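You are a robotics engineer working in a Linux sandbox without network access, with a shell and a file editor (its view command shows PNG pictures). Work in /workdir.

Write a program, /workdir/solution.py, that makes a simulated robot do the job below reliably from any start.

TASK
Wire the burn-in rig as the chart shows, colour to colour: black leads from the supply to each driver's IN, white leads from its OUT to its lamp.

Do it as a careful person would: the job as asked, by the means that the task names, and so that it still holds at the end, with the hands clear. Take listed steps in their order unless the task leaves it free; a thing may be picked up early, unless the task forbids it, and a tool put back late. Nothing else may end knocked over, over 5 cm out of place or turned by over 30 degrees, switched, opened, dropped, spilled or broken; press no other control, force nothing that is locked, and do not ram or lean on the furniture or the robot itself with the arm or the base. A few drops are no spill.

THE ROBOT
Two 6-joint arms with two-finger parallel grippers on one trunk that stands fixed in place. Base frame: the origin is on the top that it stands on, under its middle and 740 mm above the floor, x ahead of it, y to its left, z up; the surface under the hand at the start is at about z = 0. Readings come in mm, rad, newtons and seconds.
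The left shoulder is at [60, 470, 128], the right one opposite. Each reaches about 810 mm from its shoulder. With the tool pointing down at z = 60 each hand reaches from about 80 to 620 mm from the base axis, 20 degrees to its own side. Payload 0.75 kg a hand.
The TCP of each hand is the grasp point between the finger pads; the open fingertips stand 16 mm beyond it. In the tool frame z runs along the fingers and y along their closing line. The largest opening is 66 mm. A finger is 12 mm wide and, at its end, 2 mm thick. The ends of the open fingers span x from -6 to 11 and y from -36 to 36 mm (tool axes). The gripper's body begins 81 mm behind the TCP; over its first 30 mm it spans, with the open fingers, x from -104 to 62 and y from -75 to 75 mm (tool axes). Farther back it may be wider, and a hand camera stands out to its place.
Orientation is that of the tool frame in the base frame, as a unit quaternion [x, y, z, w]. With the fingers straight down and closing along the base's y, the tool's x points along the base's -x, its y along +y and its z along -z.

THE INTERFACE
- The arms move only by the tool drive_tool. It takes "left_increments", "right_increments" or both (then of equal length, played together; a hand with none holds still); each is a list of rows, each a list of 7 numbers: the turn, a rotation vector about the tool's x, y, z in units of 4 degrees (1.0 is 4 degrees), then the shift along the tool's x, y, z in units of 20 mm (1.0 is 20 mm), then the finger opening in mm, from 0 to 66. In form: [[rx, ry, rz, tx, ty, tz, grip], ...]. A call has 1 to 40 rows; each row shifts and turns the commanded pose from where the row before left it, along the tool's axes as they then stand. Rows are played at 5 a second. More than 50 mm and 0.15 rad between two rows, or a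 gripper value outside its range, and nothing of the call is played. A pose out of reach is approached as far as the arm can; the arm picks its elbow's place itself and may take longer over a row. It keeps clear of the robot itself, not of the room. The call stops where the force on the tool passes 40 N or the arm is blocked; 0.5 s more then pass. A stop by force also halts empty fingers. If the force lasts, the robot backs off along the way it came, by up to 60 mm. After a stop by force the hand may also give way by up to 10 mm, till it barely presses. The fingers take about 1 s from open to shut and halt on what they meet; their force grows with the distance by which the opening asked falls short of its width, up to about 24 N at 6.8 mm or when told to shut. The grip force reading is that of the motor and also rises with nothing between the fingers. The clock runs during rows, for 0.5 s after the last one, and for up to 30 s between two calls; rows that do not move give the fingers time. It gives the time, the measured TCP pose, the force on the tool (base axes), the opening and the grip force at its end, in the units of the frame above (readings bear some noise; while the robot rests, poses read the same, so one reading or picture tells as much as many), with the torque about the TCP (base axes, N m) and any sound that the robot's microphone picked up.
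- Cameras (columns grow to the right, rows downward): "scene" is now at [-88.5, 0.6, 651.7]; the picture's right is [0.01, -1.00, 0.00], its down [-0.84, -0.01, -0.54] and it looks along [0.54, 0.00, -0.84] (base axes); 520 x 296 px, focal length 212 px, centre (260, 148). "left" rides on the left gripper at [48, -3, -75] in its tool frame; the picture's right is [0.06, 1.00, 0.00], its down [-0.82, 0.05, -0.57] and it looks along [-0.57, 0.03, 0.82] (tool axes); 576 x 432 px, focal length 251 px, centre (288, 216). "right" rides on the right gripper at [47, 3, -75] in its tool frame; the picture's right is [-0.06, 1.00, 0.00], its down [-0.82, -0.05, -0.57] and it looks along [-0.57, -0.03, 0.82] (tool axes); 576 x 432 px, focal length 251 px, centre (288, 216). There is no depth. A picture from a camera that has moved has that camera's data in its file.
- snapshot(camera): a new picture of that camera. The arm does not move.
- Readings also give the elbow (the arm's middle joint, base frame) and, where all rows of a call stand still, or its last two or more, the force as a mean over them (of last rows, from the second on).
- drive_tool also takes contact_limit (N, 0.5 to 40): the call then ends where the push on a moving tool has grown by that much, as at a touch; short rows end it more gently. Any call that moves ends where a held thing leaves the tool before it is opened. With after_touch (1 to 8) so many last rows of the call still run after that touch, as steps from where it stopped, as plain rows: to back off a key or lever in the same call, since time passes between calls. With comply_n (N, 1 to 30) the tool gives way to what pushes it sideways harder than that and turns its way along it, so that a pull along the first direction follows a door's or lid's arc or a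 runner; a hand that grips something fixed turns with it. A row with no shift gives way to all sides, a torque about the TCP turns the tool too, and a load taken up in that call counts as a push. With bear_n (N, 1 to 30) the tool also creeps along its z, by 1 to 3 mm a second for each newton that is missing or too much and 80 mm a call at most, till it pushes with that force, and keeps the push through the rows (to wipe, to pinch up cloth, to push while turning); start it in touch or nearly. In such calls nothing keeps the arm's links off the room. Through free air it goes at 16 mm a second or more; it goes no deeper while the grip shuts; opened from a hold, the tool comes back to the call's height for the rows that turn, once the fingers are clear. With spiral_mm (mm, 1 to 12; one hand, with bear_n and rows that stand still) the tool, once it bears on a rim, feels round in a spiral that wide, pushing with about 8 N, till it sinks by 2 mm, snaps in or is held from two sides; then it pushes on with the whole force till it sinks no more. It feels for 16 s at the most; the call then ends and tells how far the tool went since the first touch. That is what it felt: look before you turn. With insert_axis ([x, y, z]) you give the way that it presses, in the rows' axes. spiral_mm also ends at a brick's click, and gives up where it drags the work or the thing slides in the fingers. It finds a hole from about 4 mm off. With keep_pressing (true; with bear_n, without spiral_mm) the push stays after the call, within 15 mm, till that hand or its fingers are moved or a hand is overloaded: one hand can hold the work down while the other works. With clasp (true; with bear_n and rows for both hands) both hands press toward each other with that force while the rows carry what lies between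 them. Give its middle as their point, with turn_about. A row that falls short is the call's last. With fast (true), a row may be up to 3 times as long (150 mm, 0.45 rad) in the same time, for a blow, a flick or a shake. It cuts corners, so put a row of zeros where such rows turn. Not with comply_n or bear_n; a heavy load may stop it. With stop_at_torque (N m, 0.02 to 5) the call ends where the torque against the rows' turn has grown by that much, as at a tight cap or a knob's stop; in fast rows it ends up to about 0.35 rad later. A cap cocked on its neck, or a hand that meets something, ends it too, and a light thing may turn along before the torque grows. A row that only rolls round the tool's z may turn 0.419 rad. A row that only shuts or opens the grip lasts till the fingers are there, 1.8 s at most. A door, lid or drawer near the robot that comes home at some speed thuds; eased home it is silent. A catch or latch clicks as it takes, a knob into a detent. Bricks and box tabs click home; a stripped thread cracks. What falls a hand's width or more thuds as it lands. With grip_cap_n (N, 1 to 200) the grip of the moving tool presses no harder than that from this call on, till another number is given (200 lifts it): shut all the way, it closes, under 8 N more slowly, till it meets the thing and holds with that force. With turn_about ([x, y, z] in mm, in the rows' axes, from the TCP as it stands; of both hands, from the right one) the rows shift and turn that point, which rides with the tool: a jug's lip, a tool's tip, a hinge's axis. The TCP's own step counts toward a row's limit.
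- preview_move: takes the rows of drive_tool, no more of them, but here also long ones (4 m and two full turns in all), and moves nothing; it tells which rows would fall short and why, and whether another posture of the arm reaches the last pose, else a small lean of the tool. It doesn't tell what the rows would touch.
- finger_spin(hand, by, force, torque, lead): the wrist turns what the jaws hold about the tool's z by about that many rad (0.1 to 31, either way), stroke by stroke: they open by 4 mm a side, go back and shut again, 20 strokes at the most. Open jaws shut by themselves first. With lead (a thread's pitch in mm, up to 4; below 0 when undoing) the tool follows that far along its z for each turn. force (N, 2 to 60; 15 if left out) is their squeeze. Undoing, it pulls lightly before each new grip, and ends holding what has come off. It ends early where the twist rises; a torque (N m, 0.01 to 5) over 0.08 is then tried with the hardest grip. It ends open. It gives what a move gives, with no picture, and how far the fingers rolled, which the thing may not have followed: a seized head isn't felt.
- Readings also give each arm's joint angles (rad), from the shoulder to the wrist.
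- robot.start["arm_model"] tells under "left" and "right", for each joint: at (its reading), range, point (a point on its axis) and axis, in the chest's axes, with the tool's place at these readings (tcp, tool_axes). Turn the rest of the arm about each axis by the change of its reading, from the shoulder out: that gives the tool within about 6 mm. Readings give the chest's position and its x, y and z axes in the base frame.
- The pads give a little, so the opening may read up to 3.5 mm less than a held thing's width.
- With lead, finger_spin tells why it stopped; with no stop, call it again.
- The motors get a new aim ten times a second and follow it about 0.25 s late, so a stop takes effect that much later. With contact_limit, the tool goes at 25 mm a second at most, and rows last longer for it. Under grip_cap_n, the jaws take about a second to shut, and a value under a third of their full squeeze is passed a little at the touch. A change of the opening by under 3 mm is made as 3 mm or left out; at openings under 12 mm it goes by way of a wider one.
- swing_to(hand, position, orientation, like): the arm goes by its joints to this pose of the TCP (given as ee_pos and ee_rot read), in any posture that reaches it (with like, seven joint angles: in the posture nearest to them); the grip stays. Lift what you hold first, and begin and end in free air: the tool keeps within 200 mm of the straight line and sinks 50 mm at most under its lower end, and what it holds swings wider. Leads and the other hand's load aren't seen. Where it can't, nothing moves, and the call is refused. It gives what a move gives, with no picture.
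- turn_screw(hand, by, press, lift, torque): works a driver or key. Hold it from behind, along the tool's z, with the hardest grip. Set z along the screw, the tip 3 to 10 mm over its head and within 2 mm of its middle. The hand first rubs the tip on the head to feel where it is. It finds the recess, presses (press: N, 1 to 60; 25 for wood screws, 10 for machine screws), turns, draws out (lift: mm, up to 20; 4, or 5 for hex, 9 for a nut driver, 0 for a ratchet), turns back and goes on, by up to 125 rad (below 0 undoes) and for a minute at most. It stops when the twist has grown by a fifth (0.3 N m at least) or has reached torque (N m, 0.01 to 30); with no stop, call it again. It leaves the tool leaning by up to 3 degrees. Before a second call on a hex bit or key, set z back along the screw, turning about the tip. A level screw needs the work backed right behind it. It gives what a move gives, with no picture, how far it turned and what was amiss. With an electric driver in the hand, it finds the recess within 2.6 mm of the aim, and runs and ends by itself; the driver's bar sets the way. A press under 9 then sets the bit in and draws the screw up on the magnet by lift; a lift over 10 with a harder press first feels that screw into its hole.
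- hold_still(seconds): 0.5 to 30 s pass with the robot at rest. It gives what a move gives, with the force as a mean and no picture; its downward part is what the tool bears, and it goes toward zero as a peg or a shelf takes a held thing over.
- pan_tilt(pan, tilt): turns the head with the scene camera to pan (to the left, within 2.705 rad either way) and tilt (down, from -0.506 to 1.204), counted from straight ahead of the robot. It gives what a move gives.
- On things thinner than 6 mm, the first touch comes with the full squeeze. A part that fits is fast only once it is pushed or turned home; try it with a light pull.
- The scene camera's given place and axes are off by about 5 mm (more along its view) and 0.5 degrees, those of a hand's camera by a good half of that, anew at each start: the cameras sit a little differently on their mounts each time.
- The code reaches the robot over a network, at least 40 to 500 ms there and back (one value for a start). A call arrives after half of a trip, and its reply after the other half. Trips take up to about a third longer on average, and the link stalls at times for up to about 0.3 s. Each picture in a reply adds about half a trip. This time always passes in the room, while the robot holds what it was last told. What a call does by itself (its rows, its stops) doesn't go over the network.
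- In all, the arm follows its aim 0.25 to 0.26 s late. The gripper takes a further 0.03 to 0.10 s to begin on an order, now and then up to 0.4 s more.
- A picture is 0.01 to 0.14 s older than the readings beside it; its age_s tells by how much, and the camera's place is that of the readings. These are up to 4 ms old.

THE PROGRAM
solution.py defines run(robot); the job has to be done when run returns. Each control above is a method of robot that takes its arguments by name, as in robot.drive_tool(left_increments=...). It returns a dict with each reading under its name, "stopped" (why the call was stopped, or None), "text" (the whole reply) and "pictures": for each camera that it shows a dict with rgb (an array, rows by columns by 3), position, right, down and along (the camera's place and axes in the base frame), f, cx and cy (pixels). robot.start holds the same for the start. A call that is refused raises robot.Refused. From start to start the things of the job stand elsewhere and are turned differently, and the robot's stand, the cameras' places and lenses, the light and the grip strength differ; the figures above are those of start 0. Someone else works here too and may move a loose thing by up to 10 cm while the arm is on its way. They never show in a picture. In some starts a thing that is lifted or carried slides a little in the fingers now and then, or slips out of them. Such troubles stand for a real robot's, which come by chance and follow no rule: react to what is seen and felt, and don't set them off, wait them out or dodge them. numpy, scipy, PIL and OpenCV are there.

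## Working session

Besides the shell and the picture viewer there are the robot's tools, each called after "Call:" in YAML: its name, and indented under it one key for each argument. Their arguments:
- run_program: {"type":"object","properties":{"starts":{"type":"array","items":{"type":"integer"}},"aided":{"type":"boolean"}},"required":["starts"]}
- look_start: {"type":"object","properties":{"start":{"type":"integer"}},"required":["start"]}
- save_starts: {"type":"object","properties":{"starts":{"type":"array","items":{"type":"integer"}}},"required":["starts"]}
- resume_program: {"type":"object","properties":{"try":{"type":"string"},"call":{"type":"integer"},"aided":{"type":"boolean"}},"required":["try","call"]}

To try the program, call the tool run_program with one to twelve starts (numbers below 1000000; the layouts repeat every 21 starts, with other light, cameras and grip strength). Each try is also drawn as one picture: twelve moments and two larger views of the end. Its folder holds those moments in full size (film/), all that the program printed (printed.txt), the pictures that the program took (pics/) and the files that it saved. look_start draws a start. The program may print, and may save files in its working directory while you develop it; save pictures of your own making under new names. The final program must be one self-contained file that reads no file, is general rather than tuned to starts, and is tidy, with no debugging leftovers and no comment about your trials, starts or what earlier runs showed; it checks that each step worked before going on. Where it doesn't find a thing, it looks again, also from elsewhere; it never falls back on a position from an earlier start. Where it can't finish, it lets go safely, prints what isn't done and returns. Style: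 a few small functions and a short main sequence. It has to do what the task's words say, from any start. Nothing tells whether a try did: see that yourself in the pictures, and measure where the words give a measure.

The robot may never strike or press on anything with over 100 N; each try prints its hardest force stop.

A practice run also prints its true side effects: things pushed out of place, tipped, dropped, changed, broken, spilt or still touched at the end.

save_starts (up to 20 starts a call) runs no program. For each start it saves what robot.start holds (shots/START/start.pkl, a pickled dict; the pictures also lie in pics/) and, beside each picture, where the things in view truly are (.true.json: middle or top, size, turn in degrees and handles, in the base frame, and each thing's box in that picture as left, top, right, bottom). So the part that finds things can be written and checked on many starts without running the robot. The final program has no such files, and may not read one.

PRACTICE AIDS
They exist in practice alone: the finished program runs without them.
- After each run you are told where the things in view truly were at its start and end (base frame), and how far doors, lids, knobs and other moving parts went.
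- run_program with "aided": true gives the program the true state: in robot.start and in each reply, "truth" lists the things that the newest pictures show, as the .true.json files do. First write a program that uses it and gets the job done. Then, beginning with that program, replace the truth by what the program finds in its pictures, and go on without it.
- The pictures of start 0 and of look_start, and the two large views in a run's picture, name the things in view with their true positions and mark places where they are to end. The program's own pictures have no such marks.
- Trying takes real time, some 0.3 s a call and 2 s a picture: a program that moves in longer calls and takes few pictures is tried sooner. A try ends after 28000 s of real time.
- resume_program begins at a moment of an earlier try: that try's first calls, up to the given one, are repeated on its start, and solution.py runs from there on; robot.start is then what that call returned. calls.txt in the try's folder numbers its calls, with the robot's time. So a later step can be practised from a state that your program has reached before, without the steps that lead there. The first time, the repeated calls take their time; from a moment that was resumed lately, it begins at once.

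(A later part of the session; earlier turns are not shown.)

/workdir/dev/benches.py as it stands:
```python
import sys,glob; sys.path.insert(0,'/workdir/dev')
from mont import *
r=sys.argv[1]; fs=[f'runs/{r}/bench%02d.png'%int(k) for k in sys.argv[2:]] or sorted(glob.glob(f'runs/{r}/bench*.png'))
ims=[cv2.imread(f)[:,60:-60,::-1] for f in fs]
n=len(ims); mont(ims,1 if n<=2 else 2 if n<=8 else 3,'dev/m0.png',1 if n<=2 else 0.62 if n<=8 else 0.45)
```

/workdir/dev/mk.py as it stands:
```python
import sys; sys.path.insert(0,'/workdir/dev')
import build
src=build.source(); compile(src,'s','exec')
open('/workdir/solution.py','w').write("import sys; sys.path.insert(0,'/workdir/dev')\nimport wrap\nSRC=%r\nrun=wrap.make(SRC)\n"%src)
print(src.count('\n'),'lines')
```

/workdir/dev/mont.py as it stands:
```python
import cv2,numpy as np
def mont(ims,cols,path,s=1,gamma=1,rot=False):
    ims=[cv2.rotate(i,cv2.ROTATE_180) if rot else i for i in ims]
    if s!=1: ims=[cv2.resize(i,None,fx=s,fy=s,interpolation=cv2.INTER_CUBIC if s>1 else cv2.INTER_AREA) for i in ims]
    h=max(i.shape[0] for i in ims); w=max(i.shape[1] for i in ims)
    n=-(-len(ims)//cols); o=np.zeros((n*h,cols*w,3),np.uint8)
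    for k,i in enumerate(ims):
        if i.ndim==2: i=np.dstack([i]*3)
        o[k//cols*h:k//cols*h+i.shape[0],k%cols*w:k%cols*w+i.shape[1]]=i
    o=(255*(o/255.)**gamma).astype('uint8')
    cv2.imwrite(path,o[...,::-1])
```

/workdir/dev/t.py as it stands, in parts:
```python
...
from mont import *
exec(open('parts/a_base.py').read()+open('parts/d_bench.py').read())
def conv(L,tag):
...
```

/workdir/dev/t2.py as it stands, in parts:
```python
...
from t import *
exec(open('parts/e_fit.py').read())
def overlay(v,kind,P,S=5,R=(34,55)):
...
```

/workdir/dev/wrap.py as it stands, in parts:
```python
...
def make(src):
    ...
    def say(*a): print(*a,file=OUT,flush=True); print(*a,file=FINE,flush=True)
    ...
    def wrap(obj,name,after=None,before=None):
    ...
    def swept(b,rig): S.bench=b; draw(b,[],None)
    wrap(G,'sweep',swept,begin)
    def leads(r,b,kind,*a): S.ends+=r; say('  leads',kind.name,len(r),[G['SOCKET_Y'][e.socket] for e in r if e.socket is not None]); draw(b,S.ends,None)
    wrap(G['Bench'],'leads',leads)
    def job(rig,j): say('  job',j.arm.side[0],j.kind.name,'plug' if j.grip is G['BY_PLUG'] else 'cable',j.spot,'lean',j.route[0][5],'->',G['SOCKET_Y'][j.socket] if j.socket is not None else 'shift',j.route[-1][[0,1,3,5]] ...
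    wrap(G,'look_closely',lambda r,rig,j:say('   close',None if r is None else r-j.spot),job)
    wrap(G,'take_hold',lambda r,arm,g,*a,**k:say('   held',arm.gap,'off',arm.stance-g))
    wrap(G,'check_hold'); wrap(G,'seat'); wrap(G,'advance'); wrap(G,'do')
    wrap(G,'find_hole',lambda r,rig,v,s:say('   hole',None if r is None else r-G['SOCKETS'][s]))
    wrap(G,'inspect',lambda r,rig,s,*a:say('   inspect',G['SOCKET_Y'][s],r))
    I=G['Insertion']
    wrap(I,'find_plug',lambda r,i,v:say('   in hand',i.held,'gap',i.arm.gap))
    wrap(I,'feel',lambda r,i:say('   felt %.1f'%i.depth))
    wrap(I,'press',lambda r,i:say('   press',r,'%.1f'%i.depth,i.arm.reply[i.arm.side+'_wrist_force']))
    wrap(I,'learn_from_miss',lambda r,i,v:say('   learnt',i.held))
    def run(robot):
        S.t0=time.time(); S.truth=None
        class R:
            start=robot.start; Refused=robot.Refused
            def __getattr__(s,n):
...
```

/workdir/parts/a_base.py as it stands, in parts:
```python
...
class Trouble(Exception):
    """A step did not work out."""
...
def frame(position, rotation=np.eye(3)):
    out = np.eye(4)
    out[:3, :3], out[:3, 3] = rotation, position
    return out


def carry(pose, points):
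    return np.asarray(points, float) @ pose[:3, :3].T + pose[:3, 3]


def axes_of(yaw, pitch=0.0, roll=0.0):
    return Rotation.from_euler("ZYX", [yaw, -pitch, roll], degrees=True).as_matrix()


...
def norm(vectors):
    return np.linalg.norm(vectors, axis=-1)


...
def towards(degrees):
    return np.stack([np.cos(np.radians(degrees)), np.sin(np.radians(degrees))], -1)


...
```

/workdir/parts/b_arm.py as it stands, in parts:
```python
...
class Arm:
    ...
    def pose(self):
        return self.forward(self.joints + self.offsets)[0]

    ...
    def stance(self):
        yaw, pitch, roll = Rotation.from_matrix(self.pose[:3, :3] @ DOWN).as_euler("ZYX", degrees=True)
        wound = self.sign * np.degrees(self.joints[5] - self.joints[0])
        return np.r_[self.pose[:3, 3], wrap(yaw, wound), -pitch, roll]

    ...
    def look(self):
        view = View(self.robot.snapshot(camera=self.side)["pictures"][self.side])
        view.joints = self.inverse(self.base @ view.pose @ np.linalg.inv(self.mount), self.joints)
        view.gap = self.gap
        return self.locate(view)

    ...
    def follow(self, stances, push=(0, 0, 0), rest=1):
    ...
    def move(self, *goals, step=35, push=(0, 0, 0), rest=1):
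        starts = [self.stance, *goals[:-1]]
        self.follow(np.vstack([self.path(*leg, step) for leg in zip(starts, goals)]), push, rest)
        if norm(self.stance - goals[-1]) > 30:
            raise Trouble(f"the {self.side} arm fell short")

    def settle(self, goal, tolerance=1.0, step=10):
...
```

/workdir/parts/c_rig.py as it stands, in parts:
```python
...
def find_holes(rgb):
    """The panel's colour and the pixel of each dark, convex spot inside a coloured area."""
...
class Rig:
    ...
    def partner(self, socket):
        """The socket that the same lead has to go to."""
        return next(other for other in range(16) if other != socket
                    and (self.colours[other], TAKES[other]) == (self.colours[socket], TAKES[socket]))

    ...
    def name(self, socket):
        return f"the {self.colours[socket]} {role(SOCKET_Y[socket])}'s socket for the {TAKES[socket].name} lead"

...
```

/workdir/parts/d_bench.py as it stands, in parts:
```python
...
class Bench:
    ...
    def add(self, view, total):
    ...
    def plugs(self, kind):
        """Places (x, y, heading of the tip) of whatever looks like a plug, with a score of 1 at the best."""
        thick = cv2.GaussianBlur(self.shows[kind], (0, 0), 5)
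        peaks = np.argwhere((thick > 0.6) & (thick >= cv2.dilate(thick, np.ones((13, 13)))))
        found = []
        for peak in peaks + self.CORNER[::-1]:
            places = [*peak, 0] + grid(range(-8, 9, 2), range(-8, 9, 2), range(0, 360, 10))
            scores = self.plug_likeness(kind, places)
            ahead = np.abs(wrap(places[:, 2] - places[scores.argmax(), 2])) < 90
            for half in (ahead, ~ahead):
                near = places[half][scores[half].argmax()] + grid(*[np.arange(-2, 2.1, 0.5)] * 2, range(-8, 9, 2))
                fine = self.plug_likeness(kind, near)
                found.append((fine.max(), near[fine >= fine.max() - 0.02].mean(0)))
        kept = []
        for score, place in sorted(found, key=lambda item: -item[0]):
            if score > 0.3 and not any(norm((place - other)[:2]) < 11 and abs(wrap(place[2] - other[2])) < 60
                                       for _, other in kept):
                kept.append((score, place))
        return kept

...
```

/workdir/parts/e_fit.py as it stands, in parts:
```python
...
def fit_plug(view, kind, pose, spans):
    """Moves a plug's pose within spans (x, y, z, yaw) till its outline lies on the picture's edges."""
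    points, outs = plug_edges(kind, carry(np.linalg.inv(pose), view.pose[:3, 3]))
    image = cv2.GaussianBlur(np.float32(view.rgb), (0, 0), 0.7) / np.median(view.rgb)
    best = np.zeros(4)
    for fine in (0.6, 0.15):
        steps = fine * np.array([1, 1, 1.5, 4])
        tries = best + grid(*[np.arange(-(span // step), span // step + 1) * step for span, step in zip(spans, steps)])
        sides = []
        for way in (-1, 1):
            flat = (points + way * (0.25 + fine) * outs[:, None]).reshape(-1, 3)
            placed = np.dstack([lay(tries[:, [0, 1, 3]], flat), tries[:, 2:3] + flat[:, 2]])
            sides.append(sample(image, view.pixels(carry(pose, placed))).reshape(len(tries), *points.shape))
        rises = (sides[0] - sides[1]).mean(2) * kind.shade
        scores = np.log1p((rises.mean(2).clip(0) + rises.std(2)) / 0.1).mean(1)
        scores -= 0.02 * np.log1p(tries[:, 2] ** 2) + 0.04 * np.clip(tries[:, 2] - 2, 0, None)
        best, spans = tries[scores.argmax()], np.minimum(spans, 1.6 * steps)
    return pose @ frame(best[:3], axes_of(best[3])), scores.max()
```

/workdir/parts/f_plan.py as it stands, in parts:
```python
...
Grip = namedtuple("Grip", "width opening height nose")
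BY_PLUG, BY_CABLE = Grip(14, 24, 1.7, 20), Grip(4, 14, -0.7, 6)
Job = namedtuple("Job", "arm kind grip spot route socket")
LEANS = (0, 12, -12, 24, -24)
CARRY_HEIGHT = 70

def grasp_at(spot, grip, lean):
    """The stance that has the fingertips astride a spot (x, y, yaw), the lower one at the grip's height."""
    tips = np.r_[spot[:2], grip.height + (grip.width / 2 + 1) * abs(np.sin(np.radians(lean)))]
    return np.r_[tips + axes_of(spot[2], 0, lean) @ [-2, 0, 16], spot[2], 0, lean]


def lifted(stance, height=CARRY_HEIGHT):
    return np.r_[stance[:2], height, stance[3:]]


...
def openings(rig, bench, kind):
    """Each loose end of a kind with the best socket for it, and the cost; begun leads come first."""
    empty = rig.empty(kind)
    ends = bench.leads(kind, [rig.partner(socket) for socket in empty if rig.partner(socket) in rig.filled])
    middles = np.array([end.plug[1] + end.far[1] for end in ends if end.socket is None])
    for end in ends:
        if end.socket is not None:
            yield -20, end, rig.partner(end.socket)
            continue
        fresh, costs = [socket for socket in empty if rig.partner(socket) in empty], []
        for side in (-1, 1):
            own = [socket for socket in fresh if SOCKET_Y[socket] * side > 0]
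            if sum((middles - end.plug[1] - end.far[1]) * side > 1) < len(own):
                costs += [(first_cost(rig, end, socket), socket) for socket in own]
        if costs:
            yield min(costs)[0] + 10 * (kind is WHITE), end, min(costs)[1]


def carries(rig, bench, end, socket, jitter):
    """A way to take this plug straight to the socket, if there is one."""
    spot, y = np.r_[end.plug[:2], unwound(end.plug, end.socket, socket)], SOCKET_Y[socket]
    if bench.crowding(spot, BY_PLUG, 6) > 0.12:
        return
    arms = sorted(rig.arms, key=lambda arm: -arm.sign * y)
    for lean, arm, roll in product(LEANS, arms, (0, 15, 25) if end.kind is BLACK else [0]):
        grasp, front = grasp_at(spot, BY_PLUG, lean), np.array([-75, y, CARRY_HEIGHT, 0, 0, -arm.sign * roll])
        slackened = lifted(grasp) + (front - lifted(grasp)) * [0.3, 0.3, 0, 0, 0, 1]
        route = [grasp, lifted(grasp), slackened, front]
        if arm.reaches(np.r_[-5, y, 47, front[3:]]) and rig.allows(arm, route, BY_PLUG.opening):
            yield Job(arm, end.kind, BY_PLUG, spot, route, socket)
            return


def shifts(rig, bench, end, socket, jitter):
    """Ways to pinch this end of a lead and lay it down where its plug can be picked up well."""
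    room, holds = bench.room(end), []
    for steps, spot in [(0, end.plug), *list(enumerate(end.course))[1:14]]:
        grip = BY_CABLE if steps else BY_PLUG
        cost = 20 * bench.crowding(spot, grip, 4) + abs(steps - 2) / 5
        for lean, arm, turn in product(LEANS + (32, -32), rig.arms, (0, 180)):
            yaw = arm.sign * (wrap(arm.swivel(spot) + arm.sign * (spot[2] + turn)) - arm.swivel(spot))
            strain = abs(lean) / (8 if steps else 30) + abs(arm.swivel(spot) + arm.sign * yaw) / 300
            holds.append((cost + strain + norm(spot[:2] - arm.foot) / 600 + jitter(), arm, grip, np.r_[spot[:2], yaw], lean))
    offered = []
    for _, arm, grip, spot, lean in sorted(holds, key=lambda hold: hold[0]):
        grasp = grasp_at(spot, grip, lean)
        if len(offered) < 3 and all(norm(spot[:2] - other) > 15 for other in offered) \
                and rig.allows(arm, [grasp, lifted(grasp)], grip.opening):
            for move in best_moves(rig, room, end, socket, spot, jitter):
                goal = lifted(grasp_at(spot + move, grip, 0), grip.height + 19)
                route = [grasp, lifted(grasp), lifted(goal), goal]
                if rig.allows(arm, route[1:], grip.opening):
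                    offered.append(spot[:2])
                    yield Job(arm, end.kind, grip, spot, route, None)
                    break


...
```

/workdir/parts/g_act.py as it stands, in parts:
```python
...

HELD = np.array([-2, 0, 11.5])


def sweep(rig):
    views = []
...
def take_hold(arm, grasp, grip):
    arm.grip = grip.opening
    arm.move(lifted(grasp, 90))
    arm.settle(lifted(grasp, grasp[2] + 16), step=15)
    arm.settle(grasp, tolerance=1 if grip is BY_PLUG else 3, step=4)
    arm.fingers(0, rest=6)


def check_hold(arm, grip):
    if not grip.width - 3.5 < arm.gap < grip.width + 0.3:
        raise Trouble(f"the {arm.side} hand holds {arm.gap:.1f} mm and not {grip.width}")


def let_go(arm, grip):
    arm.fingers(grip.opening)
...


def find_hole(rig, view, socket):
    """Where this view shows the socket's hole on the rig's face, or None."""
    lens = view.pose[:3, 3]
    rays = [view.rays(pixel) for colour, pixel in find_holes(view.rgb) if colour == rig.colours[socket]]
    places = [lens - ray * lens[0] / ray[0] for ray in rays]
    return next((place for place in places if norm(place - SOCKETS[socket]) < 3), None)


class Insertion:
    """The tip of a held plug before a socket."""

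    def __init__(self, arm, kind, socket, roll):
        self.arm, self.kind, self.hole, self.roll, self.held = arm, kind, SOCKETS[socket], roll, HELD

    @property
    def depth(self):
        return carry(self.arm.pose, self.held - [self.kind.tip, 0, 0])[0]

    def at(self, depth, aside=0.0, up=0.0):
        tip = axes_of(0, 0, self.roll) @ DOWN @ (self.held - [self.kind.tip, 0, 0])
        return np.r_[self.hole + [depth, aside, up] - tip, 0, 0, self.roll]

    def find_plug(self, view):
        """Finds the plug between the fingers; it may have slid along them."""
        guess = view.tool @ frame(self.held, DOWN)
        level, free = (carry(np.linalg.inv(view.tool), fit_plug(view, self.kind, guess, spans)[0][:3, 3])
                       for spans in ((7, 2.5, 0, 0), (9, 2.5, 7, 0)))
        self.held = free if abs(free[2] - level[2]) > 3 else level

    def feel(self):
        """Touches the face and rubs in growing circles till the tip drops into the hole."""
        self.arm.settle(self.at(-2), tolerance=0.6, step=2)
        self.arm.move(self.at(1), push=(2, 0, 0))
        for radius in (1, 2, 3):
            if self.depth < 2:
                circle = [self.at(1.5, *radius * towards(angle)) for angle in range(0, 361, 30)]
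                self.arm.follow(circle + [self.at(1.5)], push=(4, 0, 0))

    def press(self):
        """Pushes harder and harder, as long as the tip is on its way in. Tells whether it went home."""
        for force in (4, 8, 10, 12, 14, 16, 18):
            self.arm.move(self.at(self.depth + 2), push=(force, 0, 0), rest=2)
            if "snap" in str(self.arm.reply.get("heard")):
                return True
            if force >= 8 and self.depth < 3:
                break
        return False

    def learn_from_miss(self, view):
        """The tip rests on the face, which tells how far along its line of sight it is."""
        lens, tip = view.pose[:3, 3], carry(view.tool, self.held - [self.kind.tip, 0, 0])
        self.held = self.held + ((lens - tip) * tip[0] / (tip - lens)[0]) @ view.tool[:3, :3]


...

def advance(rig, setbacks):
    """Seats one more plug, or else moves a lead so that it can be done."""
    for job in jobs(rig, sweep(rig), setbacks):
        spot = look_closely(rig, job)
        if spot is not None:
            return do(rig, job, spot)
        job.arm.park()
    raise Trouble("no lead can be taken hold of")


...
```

View /workdir/dev/m0.png

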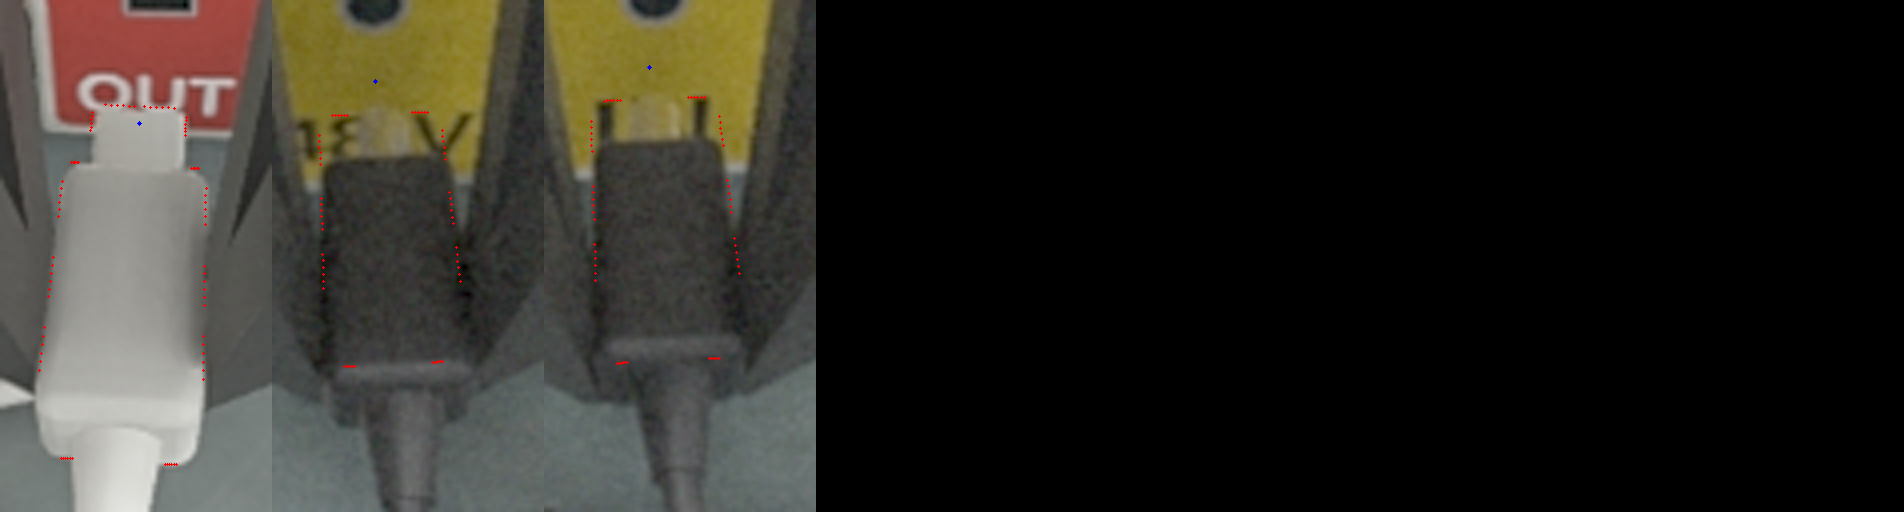

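```bash
cd /workdir; python3 - <<'EOF'
s=open('parts/g_act.py').read()
s=s.replace('''HELD = np.array([-2, 0, 11.5])


''','')
s=s.replace('''    arm.settle(lifted(grasp, grasp[2] + 16), step=15)
    arm.settle(grasp, tolerance=1 if grip is BY_PLUG else 3, step=4)
''','''    arm.settle(lifted(grasp, grasp[2] + 17), tolerance=1.3, step=15)
    arm.move(grasp, step=3)
''')
s=s.replace('''def check_hold(arm, grip):
    if not grip.width - 3.5 < arm.gap < grip.width + 0.3:''','''def check_hold(arm, grip, slack=0.0):
    if not grip.width - 3.5 < arm.gap < grip.width + slack:''')
a=s.index('class Insertion'); b=s.index('def advance')
s=s[:a]+'''class Insertion:
    """A held plug before a socket."""

    def __init__(self, arm, socket, roll, held):
        self.arm, self.socket, self.roll, self.held = arm, socket, roll, held
        self.kind, self.hole = TAKES[socket], SOCKETS[socket]

    @property
    def depth(self):
        return carry(self.arm.pose, self.held - [self.kind.tip, 0, 0])[0]

    def at(self, depth, aside=0.0, up=0.0):
        """The stance that has the plug's tip so deep in the hole."""
        tip = axes_of(0, 0, self.roll) @ DOWN @ (self.held - [self.kind.tip, 0, 0])
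        return np.r_[self.hole + [depth, aside, up] - tip, 0, 0, self.roll]

    def line_up(self, rig):
        """Finds the hole, and the plug between the fingers: it is what two views before the rig have in common."""
        self.arm.move(self.at(-36), step=15, rest=2)
        farther = self.arm.look()
        self.arm.settle(self.at(-10), step=6)
        check_hold(self.arm, BY_PLUG)
        view = self.arm.look()
        self.hole = next(iter(holes_at(rig, view, self.socket)), self.hole)
        view.rgb = (np.maximum if self.kind is BLACK else np.minimum)(view.rgb, farther.rgb)
        plug = fit_plug(view, self.kind, view.tool @ frame(self.held, DOWN), (7, 3, 7, 0))[0]
        self.held = carry(np.linalg.inv(view.tool), plug[:3, 3])

    def feel(self):
        """Touches the face and rubs in growing circles till the tip drops into the hole."""
        self.arm.settle(self.at(-3), tolerance=0.8, step=2)
        self.arm.move(self.at(1), step=2, push=(2, 0, 0))
        for radius in (1, 2, 3):
            if self.depth < 3:
                circle = [self.at(1.5, *radius * towards(angle)) for angle in range(0, 361, 30)]
                self.arm.follow(circle + [self.at(1.5)], push=(4, 0, 0))

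    def press(self):
        """Pushes harder and harder till the plug snaps home, then eases off. Tells whether it did."""
        for force in (4, 8, 10, 12, 14, 16, 18):
            self.arm.move(self.at(self.depth + 2), push=(force, 0, 0), rest=2)
            home = "snap" in str(self.arm.reply.get("heard"))
            if home or force >= 12 and self.depth < 2.5:
                break
        self.arm.move(self.arm.stance)
        return home


def seat(rig, insertion):
    for _ in range(2):
        insertion.line_up(rig)
        insertion.feel()
        if insertion.press():
            return rig.filled.add(insertion.socket)
        insertion.arm.move(insertion.at(-8), step=4)
    raise Trouble(f"the plug does not go into {rig.name(insertion.socket)}")


def do(rig, job, spot):
    arm, grasp = job.arm, grasp_at(spot, job.grip, job.route[0][5])
    slack = 0 if job.socket is not None else 3
    take_hold(arm, grasp, job.grip)
    check_hold(arm, job.grip, slack)
    held = carry(np.linalg.inv(arm.pose), [*spot[:2], 6 + abs(grasp[5]) / 10]) * [1, 0, 1]
    try:
        arm.move(lifted(grasp), *job.route[2:], step=20)
        check_hold(arm, job.grip, slack)
        if job.socket is not None:
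            seat(rig, Insertion(arm, job.socket, job.route[-1][5], held))
    except Trouble:
        if arm.gap > 1.5:
            back = np.r_[min(arm.stance[0], -45), arm.stance[1:]]
            arm.move(back, lifted(back), lifted(grasp), grasp + [0, 0, 3, 0, 0, 0], step=20)
        raise
    let_go(arm, job.grip)


'''+s[b:]
a=s.index('def find_hole'); b=s.index('class Insertion')
s=s[:a]+'''def holes_at(rig, view, socket):
    """Where on the rig's face this view shows the socket's hole, if it does."""
    lens = view.pose[:3, 3]
    rays = [view.rays(pixel) for colour, pixel in find_holes(view.rgb) if colour == rig.colours[socket]]
    return [place for place in (lens - ray * lens[0] / ray[0] for ray in rays) if norm(place - SOCKETS[socket]) < 3]


'''+s[b:]
open('parts/g_act.py','w').write(s)
s=open('parts/f_plan.py').read()
s=s.replace("Grip(14, 24, 1.7, 20)","Grip(14, 24, 1.0, 20)").replace('''LEANS = (0, 12, -12, 24, -24)
''','')
s=s.replace("product(LEANS, arms,","product((0, 7, -7, 14, -14), arms,").replace("product(LEANS + (32, -32),","product((0, 12, -12, 22, -22, 32, -32),")
s=s.replace('''    ends = bench.leads(kind, [rig.partner(socket) for socket in empty if rig.partner(socket) in rig.filled])
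''','''    ends = bench.leads(kind, [rig.partner(socket) for socket in empty if rig.partner(socket) in rig.filled])[:len(empty)]
''')
open('parts/f_plan.py','w').write(s)
s=open('parts/d_bench.py').read()
s=s.replace('''            if score > 0.3 and not any(norm((place - other)[:2]) < 11 and abs(wrap(place[2] - other[2])) < 60
                                       for _, other in kept):
''','''            known = any(norm((place - other)[:2]) < 11 and abs(wrap(place[2] - other[2])) < 60 for _, other in kept)
            if score > 0.3 and not known and lay(place, [[-RELIEF, 0], [RELIEF, 0]])[:, 0].max() < 2:
''')
open('parts/d_bench.py','w').write(s)
s=open('parts/e_fit.py').read()
s=s.replace("0.04 * np.clip(tries[:, 2] - 2, 0, None)","0.04 * np.clip(tries[:, 2] - 2, 0, None) + 0.01 * abs(tries[:, 0])")
open('parts/e_fit.py','w').write(s)
s=open('dev/wrap.py').read()
s=s.replace("""wrap(G,'find_hole',lambda r,rig,v,s:say('   hole',None if r is None else r-G['SOCKETS'][s]))""","")
s=s.replace("""wrap(I,'find_plug',lambda r,i,v:say('   in hand',i.held,'gap',i.arm.gap))""","""wrap(I,'line_up',lambda r,i,v:say('   in hand',S.held,'->',i.held,'gap',i.arm.gap,'hole',i.hole-G['SOCKETS'][i.socket]),lambda i,r:setattr(S,'held',i.held))""")
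open('dev/wrap.py','w').write(s)
EOF
python3 dev/mk.py
```

```text
891 lines
```

Call:
run_program:
  starts: [3,0,12]
  aided: true

```text
start 3: the program ran to its end; ended at 1825 s after 1205 calls; force stops 0; side effects: none; picture: runs/018_start3/film.png
truly, at the start (base frame, mm): black lead middle [331.0, 177.0, 3.0]; round plug middle [282.0, 326.0, 6.0], turned 18.0 degrees; round plug middle [378.0, 28.0, 6.0], turned -162.0 degrees; black lead middle [371.0, -197.0, 3.0]; round plug middle [360.0, -41.0, 6.0], turned 4.0 degrees; round plug middle [379.0, -353.0, 6.0], turned -176.0 degrees; black lead middle [366.0, 314.0, 4.0]; round plug middle [390.0, 467.0, 6.0], turned -3.0 degrees; round plug middle [317.0, 167.0, 6.0], turned 162.0 degrees; black lead middle [314.0, -150.0, 3.0]; round plug middle [318.0, 6.0, 6.0], turned -2.0 degrees; round plug middle [308.0, -306.0, 6.0], turned 178.0 degrees; white lead middle [176.0, 256.0, 3.0]; flat plug middle [193.0, 441.0, 6.0], turned -6.0 degrees; flat plug middle [155.0, 71.0, 6.0], turned 174.0 degrees; white lead middle [196.0, -128.0, 3.0]
truly, at the end (base frame, mm): black lead middle [229.0, 55.0, 11.0]; round plug middle [302.0, 159.0, 9.0], turned -48.0 degrees; round plug middle [278.0, 43.0, 8.0], turned -41.0 degrees; black lead middle [363.0, -24.0, 25.0]; round plug middle [353.0, 18.0, 6.0], turned 15.0 degrees; round plug middle [407.0, 29.0, 36.0], turned -90.0 degrees; black lead middle [307.0, 159.0, 15.0]; round plug middle [407.0, 167.0, 36.0], turned -90.0 degrees; round plug middle [217.0, 73.0, 9.0], turned 119.0 degrees; black lead middle [324.0, -47.0, 19.0]; round plug middle [407.0, -13.0, 36.0], turned -90.0 degrees; round plug middle [407.0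, -67.0, 36.0], turned -90.0 degrees; white lead middle [176.0, 256.0, 3.0]; flat plug middle [193.0, 441.0, 6.0], turned -6.0 degrees; flat plug middle [155.0, 71.0, 6.0], turned 174.0 degrees; white lead middle [197.0, -127.0, 3.0]
a cable is no longer where it was
a cable is no longer where it was
a cable is no longer where it was
a cable is no longer where it was
a cable is no longer where it was
a cable is no longer where it was
a cable is no longer where it was
a cable is no longer where it was
a cable is no longer where it was
a cable is no longer where it was
a cable is no longer where it was
a cable is no longer where it was
a cable is no longer where it was
Not done 8

start 0: the program ran to its end; ended at 1528 s after 968 calls; force stops 2, the hardest at 40 N; side effects: none; picture: runs/018_start0/film.png
truly, at the start (base frame, mm): black lead middle [369.0, 313.0, 3.0]; round plug middle [366.0, 469.0, 6.0], turned 0.0 degrees; round plug middle [368.0, 156.0, 6.0], turned -180.0 degrees; black lead middle [337.0, -60.0, 3.0]; round plug middle [381.0, 89.0, 6.0], turned -17.0 degrees; round plug middle [289.0, -209.0, 6.0], turned 163.0 degrees; black lead middle [315.0, 214.0, 3.0]; round plug middle [347.0, 367.0, 6.0], turned -12.0 degrees; round plug middle [281.0, 61.0, 6.0], turned 168.0 degrees; black lead middle [395.0, -129.0, 3.0]; round plug middle [394.0, 27.0, 6.0], turned 0.0 degrees; round plug middle [393.0, -285.0, 6.0], turned 180.0 degrees; white lead middle [80.0, 152.0, 3.0]; flat plug middle [39.0, 333.0, 6.0], turned 12.0 degrees; flat plug middle [115.0, -31.0, 6.0], turned -167.0 degrees; white lead middle [142.0, -76.0, 4.0]
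truly, at the end (base frame, mm): black lead middle [308.0, 181.0, 15.0]; round plug middle [407.0, 257.0, 36.0], turned -90.0 degrees; round plug middle [327.0, 115.0, 10.0], turned -57.0 degrees; black lead middle [338.0, -64.0, 22.0]; round plug middle [407.0, -157.0, 36.0], turned -90.0 degrees; black lead middle [325.0, 136.0, 19.0]; round plug middle [407.0, 167.0, 36.0], turned -90.0 degrees; round plug middle [407.0, 112.0, 36.0], turned -88.0 degrees; black lead middle [362.0, -109.0, 7.0]; round plug middle [262.0, -13.0, 10.0], turned 39.0 degrees; round plug middle [392.0, -248.0, 6.0], turned 177.0 degrees; white lead middle [80.0, 152.0, 3.0]; flat plug middle [39.0, 333.0, 6.0], turned 12.0 degrees; flat plug middle [115.0, -31.0, 6.0], turned -167.0 degrees; white lead middle [142.0, -76.0, 4.0]; flat plug middle [77.0, 99.0, 6.0], turned 19.0 degrees
the plug does not go into the yellow supply's socket for the black lead
the plug does not go into the yellow supply's socket for the black lead
the right arm stopped: stopped in row 3 (right hand): the force on the tool passed its limit at 40 N (the readings are from after the stop); the commanded pose is now the measured one
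the right arm stopped: stopped in row 3 (right hand): the force on the tool passed its limit at 40 N (the readings are from after the stop); the commanded pose is now the measured one
the plug does not go into the yellow supply's socket for the black lead
Not done 5

start 12: the program ran to its end; ended at 2777 s after 1574 calls; force stops 1, the hardest at 40 N; side effects: none; picture: runs/018_start12/film.png
truly, at the start (base frame, mm): black lead middle [400.0, 157.0, 3.0]; round plug middle [388.0, 313.0, 6.0], turned 4.0 degrees; round plug middle [412.0, 1.0, 6.0], turned -176.0 degrees; black lead middle [323.0, -89.0, 3.0]; round plug middle [274.0, 59.0, 6.0], turned 15.0 degrees; round plug middle [374.0, -237.0, 6.0], turned -163.0 degrees; black lead middle [399.0, 305.0, 3.0]; round plug middle [384.0, 461.0, 6.0], turned 5.0 degrees; round plug middle [412.0, 150.0, 6.0], turned -175.0 degrees; black lead middle [324.0, -209.0, 5.0]; round plug middle [356.0, -57.0, 6.0], turned -6.0 degrees; round plug middle [279.0, -358.0, 6.0], turned 168.0 degrees; white lead middle [183.0, 333.0, 3.0]; flat plug middle [200.0, 518.0, 6.0], turned -6.0 degrees; flat plug middle [163.0, 148.0, 6.0], turned 174.0 degrees; white lead middle [161.0, -113.0, 3.0]
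truly, at the end (base frame, mm): black lead middle [338.0, 164.0, 23.0]; round plug middle [407.0, 257.0, 36.0], turned -90.0 degrees; round plug middle [407.0, 71.0, 36.0], turned -90.0 degrees; black lead middle [338.0, -65.0, 24.0]; round plug middle [407.0, -157.0, 36.0], turned -90.0 degrees; black lead middle [324.0, 149.0, 19.0]; round plug middle [407.0, 167.0, 36.0], turned -90.0 degrees; round plug middle [407.0, 113.0, 36.0], turned -90.0 degrees; black lead middle [323.0, -46.0, 23.0]; round plug middle [407.0, -13.0, 36.0], turned -90.0 degrees; round plug middle [407.0, -67.0, 36.0], turned -90.0 degrees; white lead middle [315.0, 289.0, 17.0]; flat plug middle [407.0, 369.0, 36.0], turned -90.0 degrees; flat plug middle [407.0, 209.0, 35.0], turned -90.0 degrees; white lead middle [309.0, -234.0, 19.0]; flat plug middle [407.0, -199.0, 36.0], turned -90.0 degrees
the right hand holds 14.6 mm and not 14
the right hand holds 14.6 mm and not 14
the right hand holds 14.4 mm and not 14
the right hand holds 14.6 mm and not 14
the left arm stopped: stopped in row 1 (left hand): the force on the tool passed its limit at 40 N (the readings are from after the stop); the commanded pose is now the measured one
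Done 16
```

```bash
cd /workdir; cat > dev/d.sh <<'EOF'
cut -c1-150 runs/$1/detail.txt | sed 's/TROUBLE in/!!/; s/ lean 0.0//; s/black/B/; s/white/W/; s/ real [0-9]*//; s/ call [0-9]*//; s/leads //; s/== cycle/#/; s/ \[\]//; s/gap 12.8 //' | tr -s ' ' | awk '/^#| job/{printf "\n%s",$0; next}{printf " |%s",$0}'; echo
EOF
sh dev/d.sh 018_start3 | head -40; python3 dev/benches.py 018_start3 3 4 5 6 7 8 9 10 11 12 13 14
```

```text
# 1 filled 0 t 40.5 | B 8 | W 8
 job l B plug [-41.8 -23. -69. ] lean 7.0 -> 21 [-75 21 0 0] | close [-1.1 2.6 5. ] | held 12.8 off [-3.3 -3.6 1.1 -0.2 0.1 -0.3] | in hand [-0.2 0. 12.9] -> [-1.4 0.4 11.8] hole [ 0. 0.2 -0.5] | felt 1.2 | press True 8.6 [0.6, -2.4, -4.5]
# 2 filled 1 t 175.9 | B 7 [21] | W 8
 job l B plug [-135.4 279. 102.8] -> 207 [-75 207 0 0] | close [ 0.3 -2.5 2.4] | held 12.8 off [-1. -0.3 -0.1 0.3 -0. 0.2] | in hand [-2.1 -0. 10.9] -> [-1.6 0.5 12.7] hole [0. 0.2 0.5] | felt 3.1 | press True 10.1 [4.1, -4.5, 0.1]
# 3 filled 2 t 260.0 | B 6 | W 8
 job r B plug [-102.8 -42.5 88.5] -> -63 [-75 -63 0 0] | close [-0. -1.9 -0.3] | held 12.8 off [ 0.3 0.6 1.8 -0. 0.3 0. ] | in hand [-1.3 0. 12.8] -> [-0.9 1.2 14.4] hole [ 0. 0.6 -0. ] | felt 3.1 | press True 9.6 [7.9, 10.7, 5.0]
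# 4 filled 3 t 279.9 | B 5 [-63] | W 8
 job r B plug [-114.3 -317. -85. ] -> -117 [ -75 -117 0 0] | close [ 0.1 0.8 -2. ] | held 12.8 off [ 1.8 -0.3 1.1 -0. 0. 0.5] | in hand [-1.6 -0. 12.1] -> [-2.8 0.9 13. ] hole [0. 0.2 0.3] | felt 1.9 | press True 9.4 [-4.6, -6.0, -9.7]
# 5 filled 4 t 387.9 | B 5 | W 8
 job l B plug [-115.2 120.5 -121.4] -> 63 [-75 63 0 0] | close None
 job r B plug [ -38.1 -402.6 -82.3] lean 14.0 -> -21 [-75 -21 0 15] | close [-0.4 -0.1 -3.3] | held 13.0 off [-1.4 1.6 1.5 -0. 0.2 0.1] | in hand [-3.7 0. 13.4] -> [-5.5 0.7 13.6] hole [0. 1.3 0.5] | felt 2.7 | press True 9.4 [-10.0, -10.7, -5.8]
# 6 filled 5 t 518.8 | B 4 | W 8
 job l B plug [-115.4 120.1 -121.4] -> 63 [-75 63 0 0] | close None
 job l B cable [ -45. 326.5 -100. ] -> shift [-85.1 328.5 -85. 0. ] | close [ 2.2 -0.4 0. ] | held 2.0 off [ 0.5 0.6 1.5 -0.2 0.1 0.2]
# 7 filled 5 t 652.3 | B 3 [-21] | W 8
 job l B cable [ -95.6 151.8 -115.8] -> shift [-173.8 -9. -205.8 0. ] | close None
 job l B cable [ -86.9 169.8 -119.8] -> shift [-165.2 8.8 -209.8 0. ] | close None
 job l B cable [-99.5 92.9 -79.8] -> shift [-237.6 -6.8 -169.8 0. ] | close [0.7 0.1 0. ] | held 2.3 off [ 0.1 -0.5 2. -0.1 0.6 0.1] | heard pop, pop do
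# 8 filled 5 t 739.9 | B 2 | W 8
 job l B plug [-73.7 286.5 59.3] -> 117 [-75 117 0 0] | close [-1.5 -4. 1.7] | held 12.8 off [ 0. -1.3 -0.1 0.1 -0.1 -0.2] | in hand [-3.2 0. 10.9] -> [-3.3 0.3 10.9] hole [ 0. -0.2 0. ] | felt 2.0 | press True 10.0 [-0.9, 0.4, -1.9]
# 9 filled 6 t 839.4 | B 1 [117] | W 8
 job l B cable [-82.3 2.4 -70. ] -> shift [-180.4 123. -160. 0. ] | !! look_closely : a cable is no longer where it was
# 10 filled 6 t 888.6 | B 1 [117] | W 8
 job l B cable [-82.5 2.5 -70. ] -> shift [-180.6 123.2 -160. 0. ] | !! look_closely : a cable is no longer where it was
# 11 filled 6 t 939.2 | B 1 [117] | W 8
 job l B cable [-82.2 2.4 -70. ] -> shift [-180.3 123.1 -160. 0. ] | !! look_closely : a cable is no longer where it was
# 12 filled 6 t 989.1 | B 1 [117] | W 8
 job l B cable [-82.5 2. -70. ] -> shift [-180.6 142.7 -160. 0. ] | !! look_closely : a cable is no longer where it was
# 13 filled 6 t 1039.4 | B 1 [117] | W 8
 job l B cable [-85.2 8. -69.6] -> shift [-183.6 149.1 -144.6 0. ] | !! look_closely : a cable is no longer where it was
# 14 filled 6 t 1088.8 | B 0 | W 8
 job r W plug [-198.6 -14.6 117.5] -> -159 [ -75 -159 0 0] | close None
 job l W plug [-152. 463.8 106.9] -> 403 [-75 403 0 0] | close [0.9 0.7 0.3] | held 12.8 off [-0.7 -1.8 -0.3 -0.3 -0.3 -0.1] | in hand [-3.5 -0. 10.7] -> [-2.2 0.5 10.9] hole [0. 0. 1.1] | felt 2.2 | press True 9.5 [0.9, 1.0, -0.8]
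# 15 filled 7 t 1195.2 | B 1 [117] | W 7 [403]
 job l B cable [-79.1 -7.4 -66. ] -> shift [-197.5 153.9 -141. 0. ] | !! look_closely : a cable is no longer where it was
# 16 filled 7 t 1244.5 | B 1 [117] | W 7 [403]
 job l B cable [-79. -7.4 -66.1] -> shift [-197.5 153.9 -141.1 0. ] | !! look_closely : a cable is no longer where it was
# 17 filled 7 t 1293.4 | B 1 [117] | W 7 [403]
 job l W cable [-52.3 141.2 -55.1] -> shift [-93.5 122.8 -55.1 0. ] | close None
```

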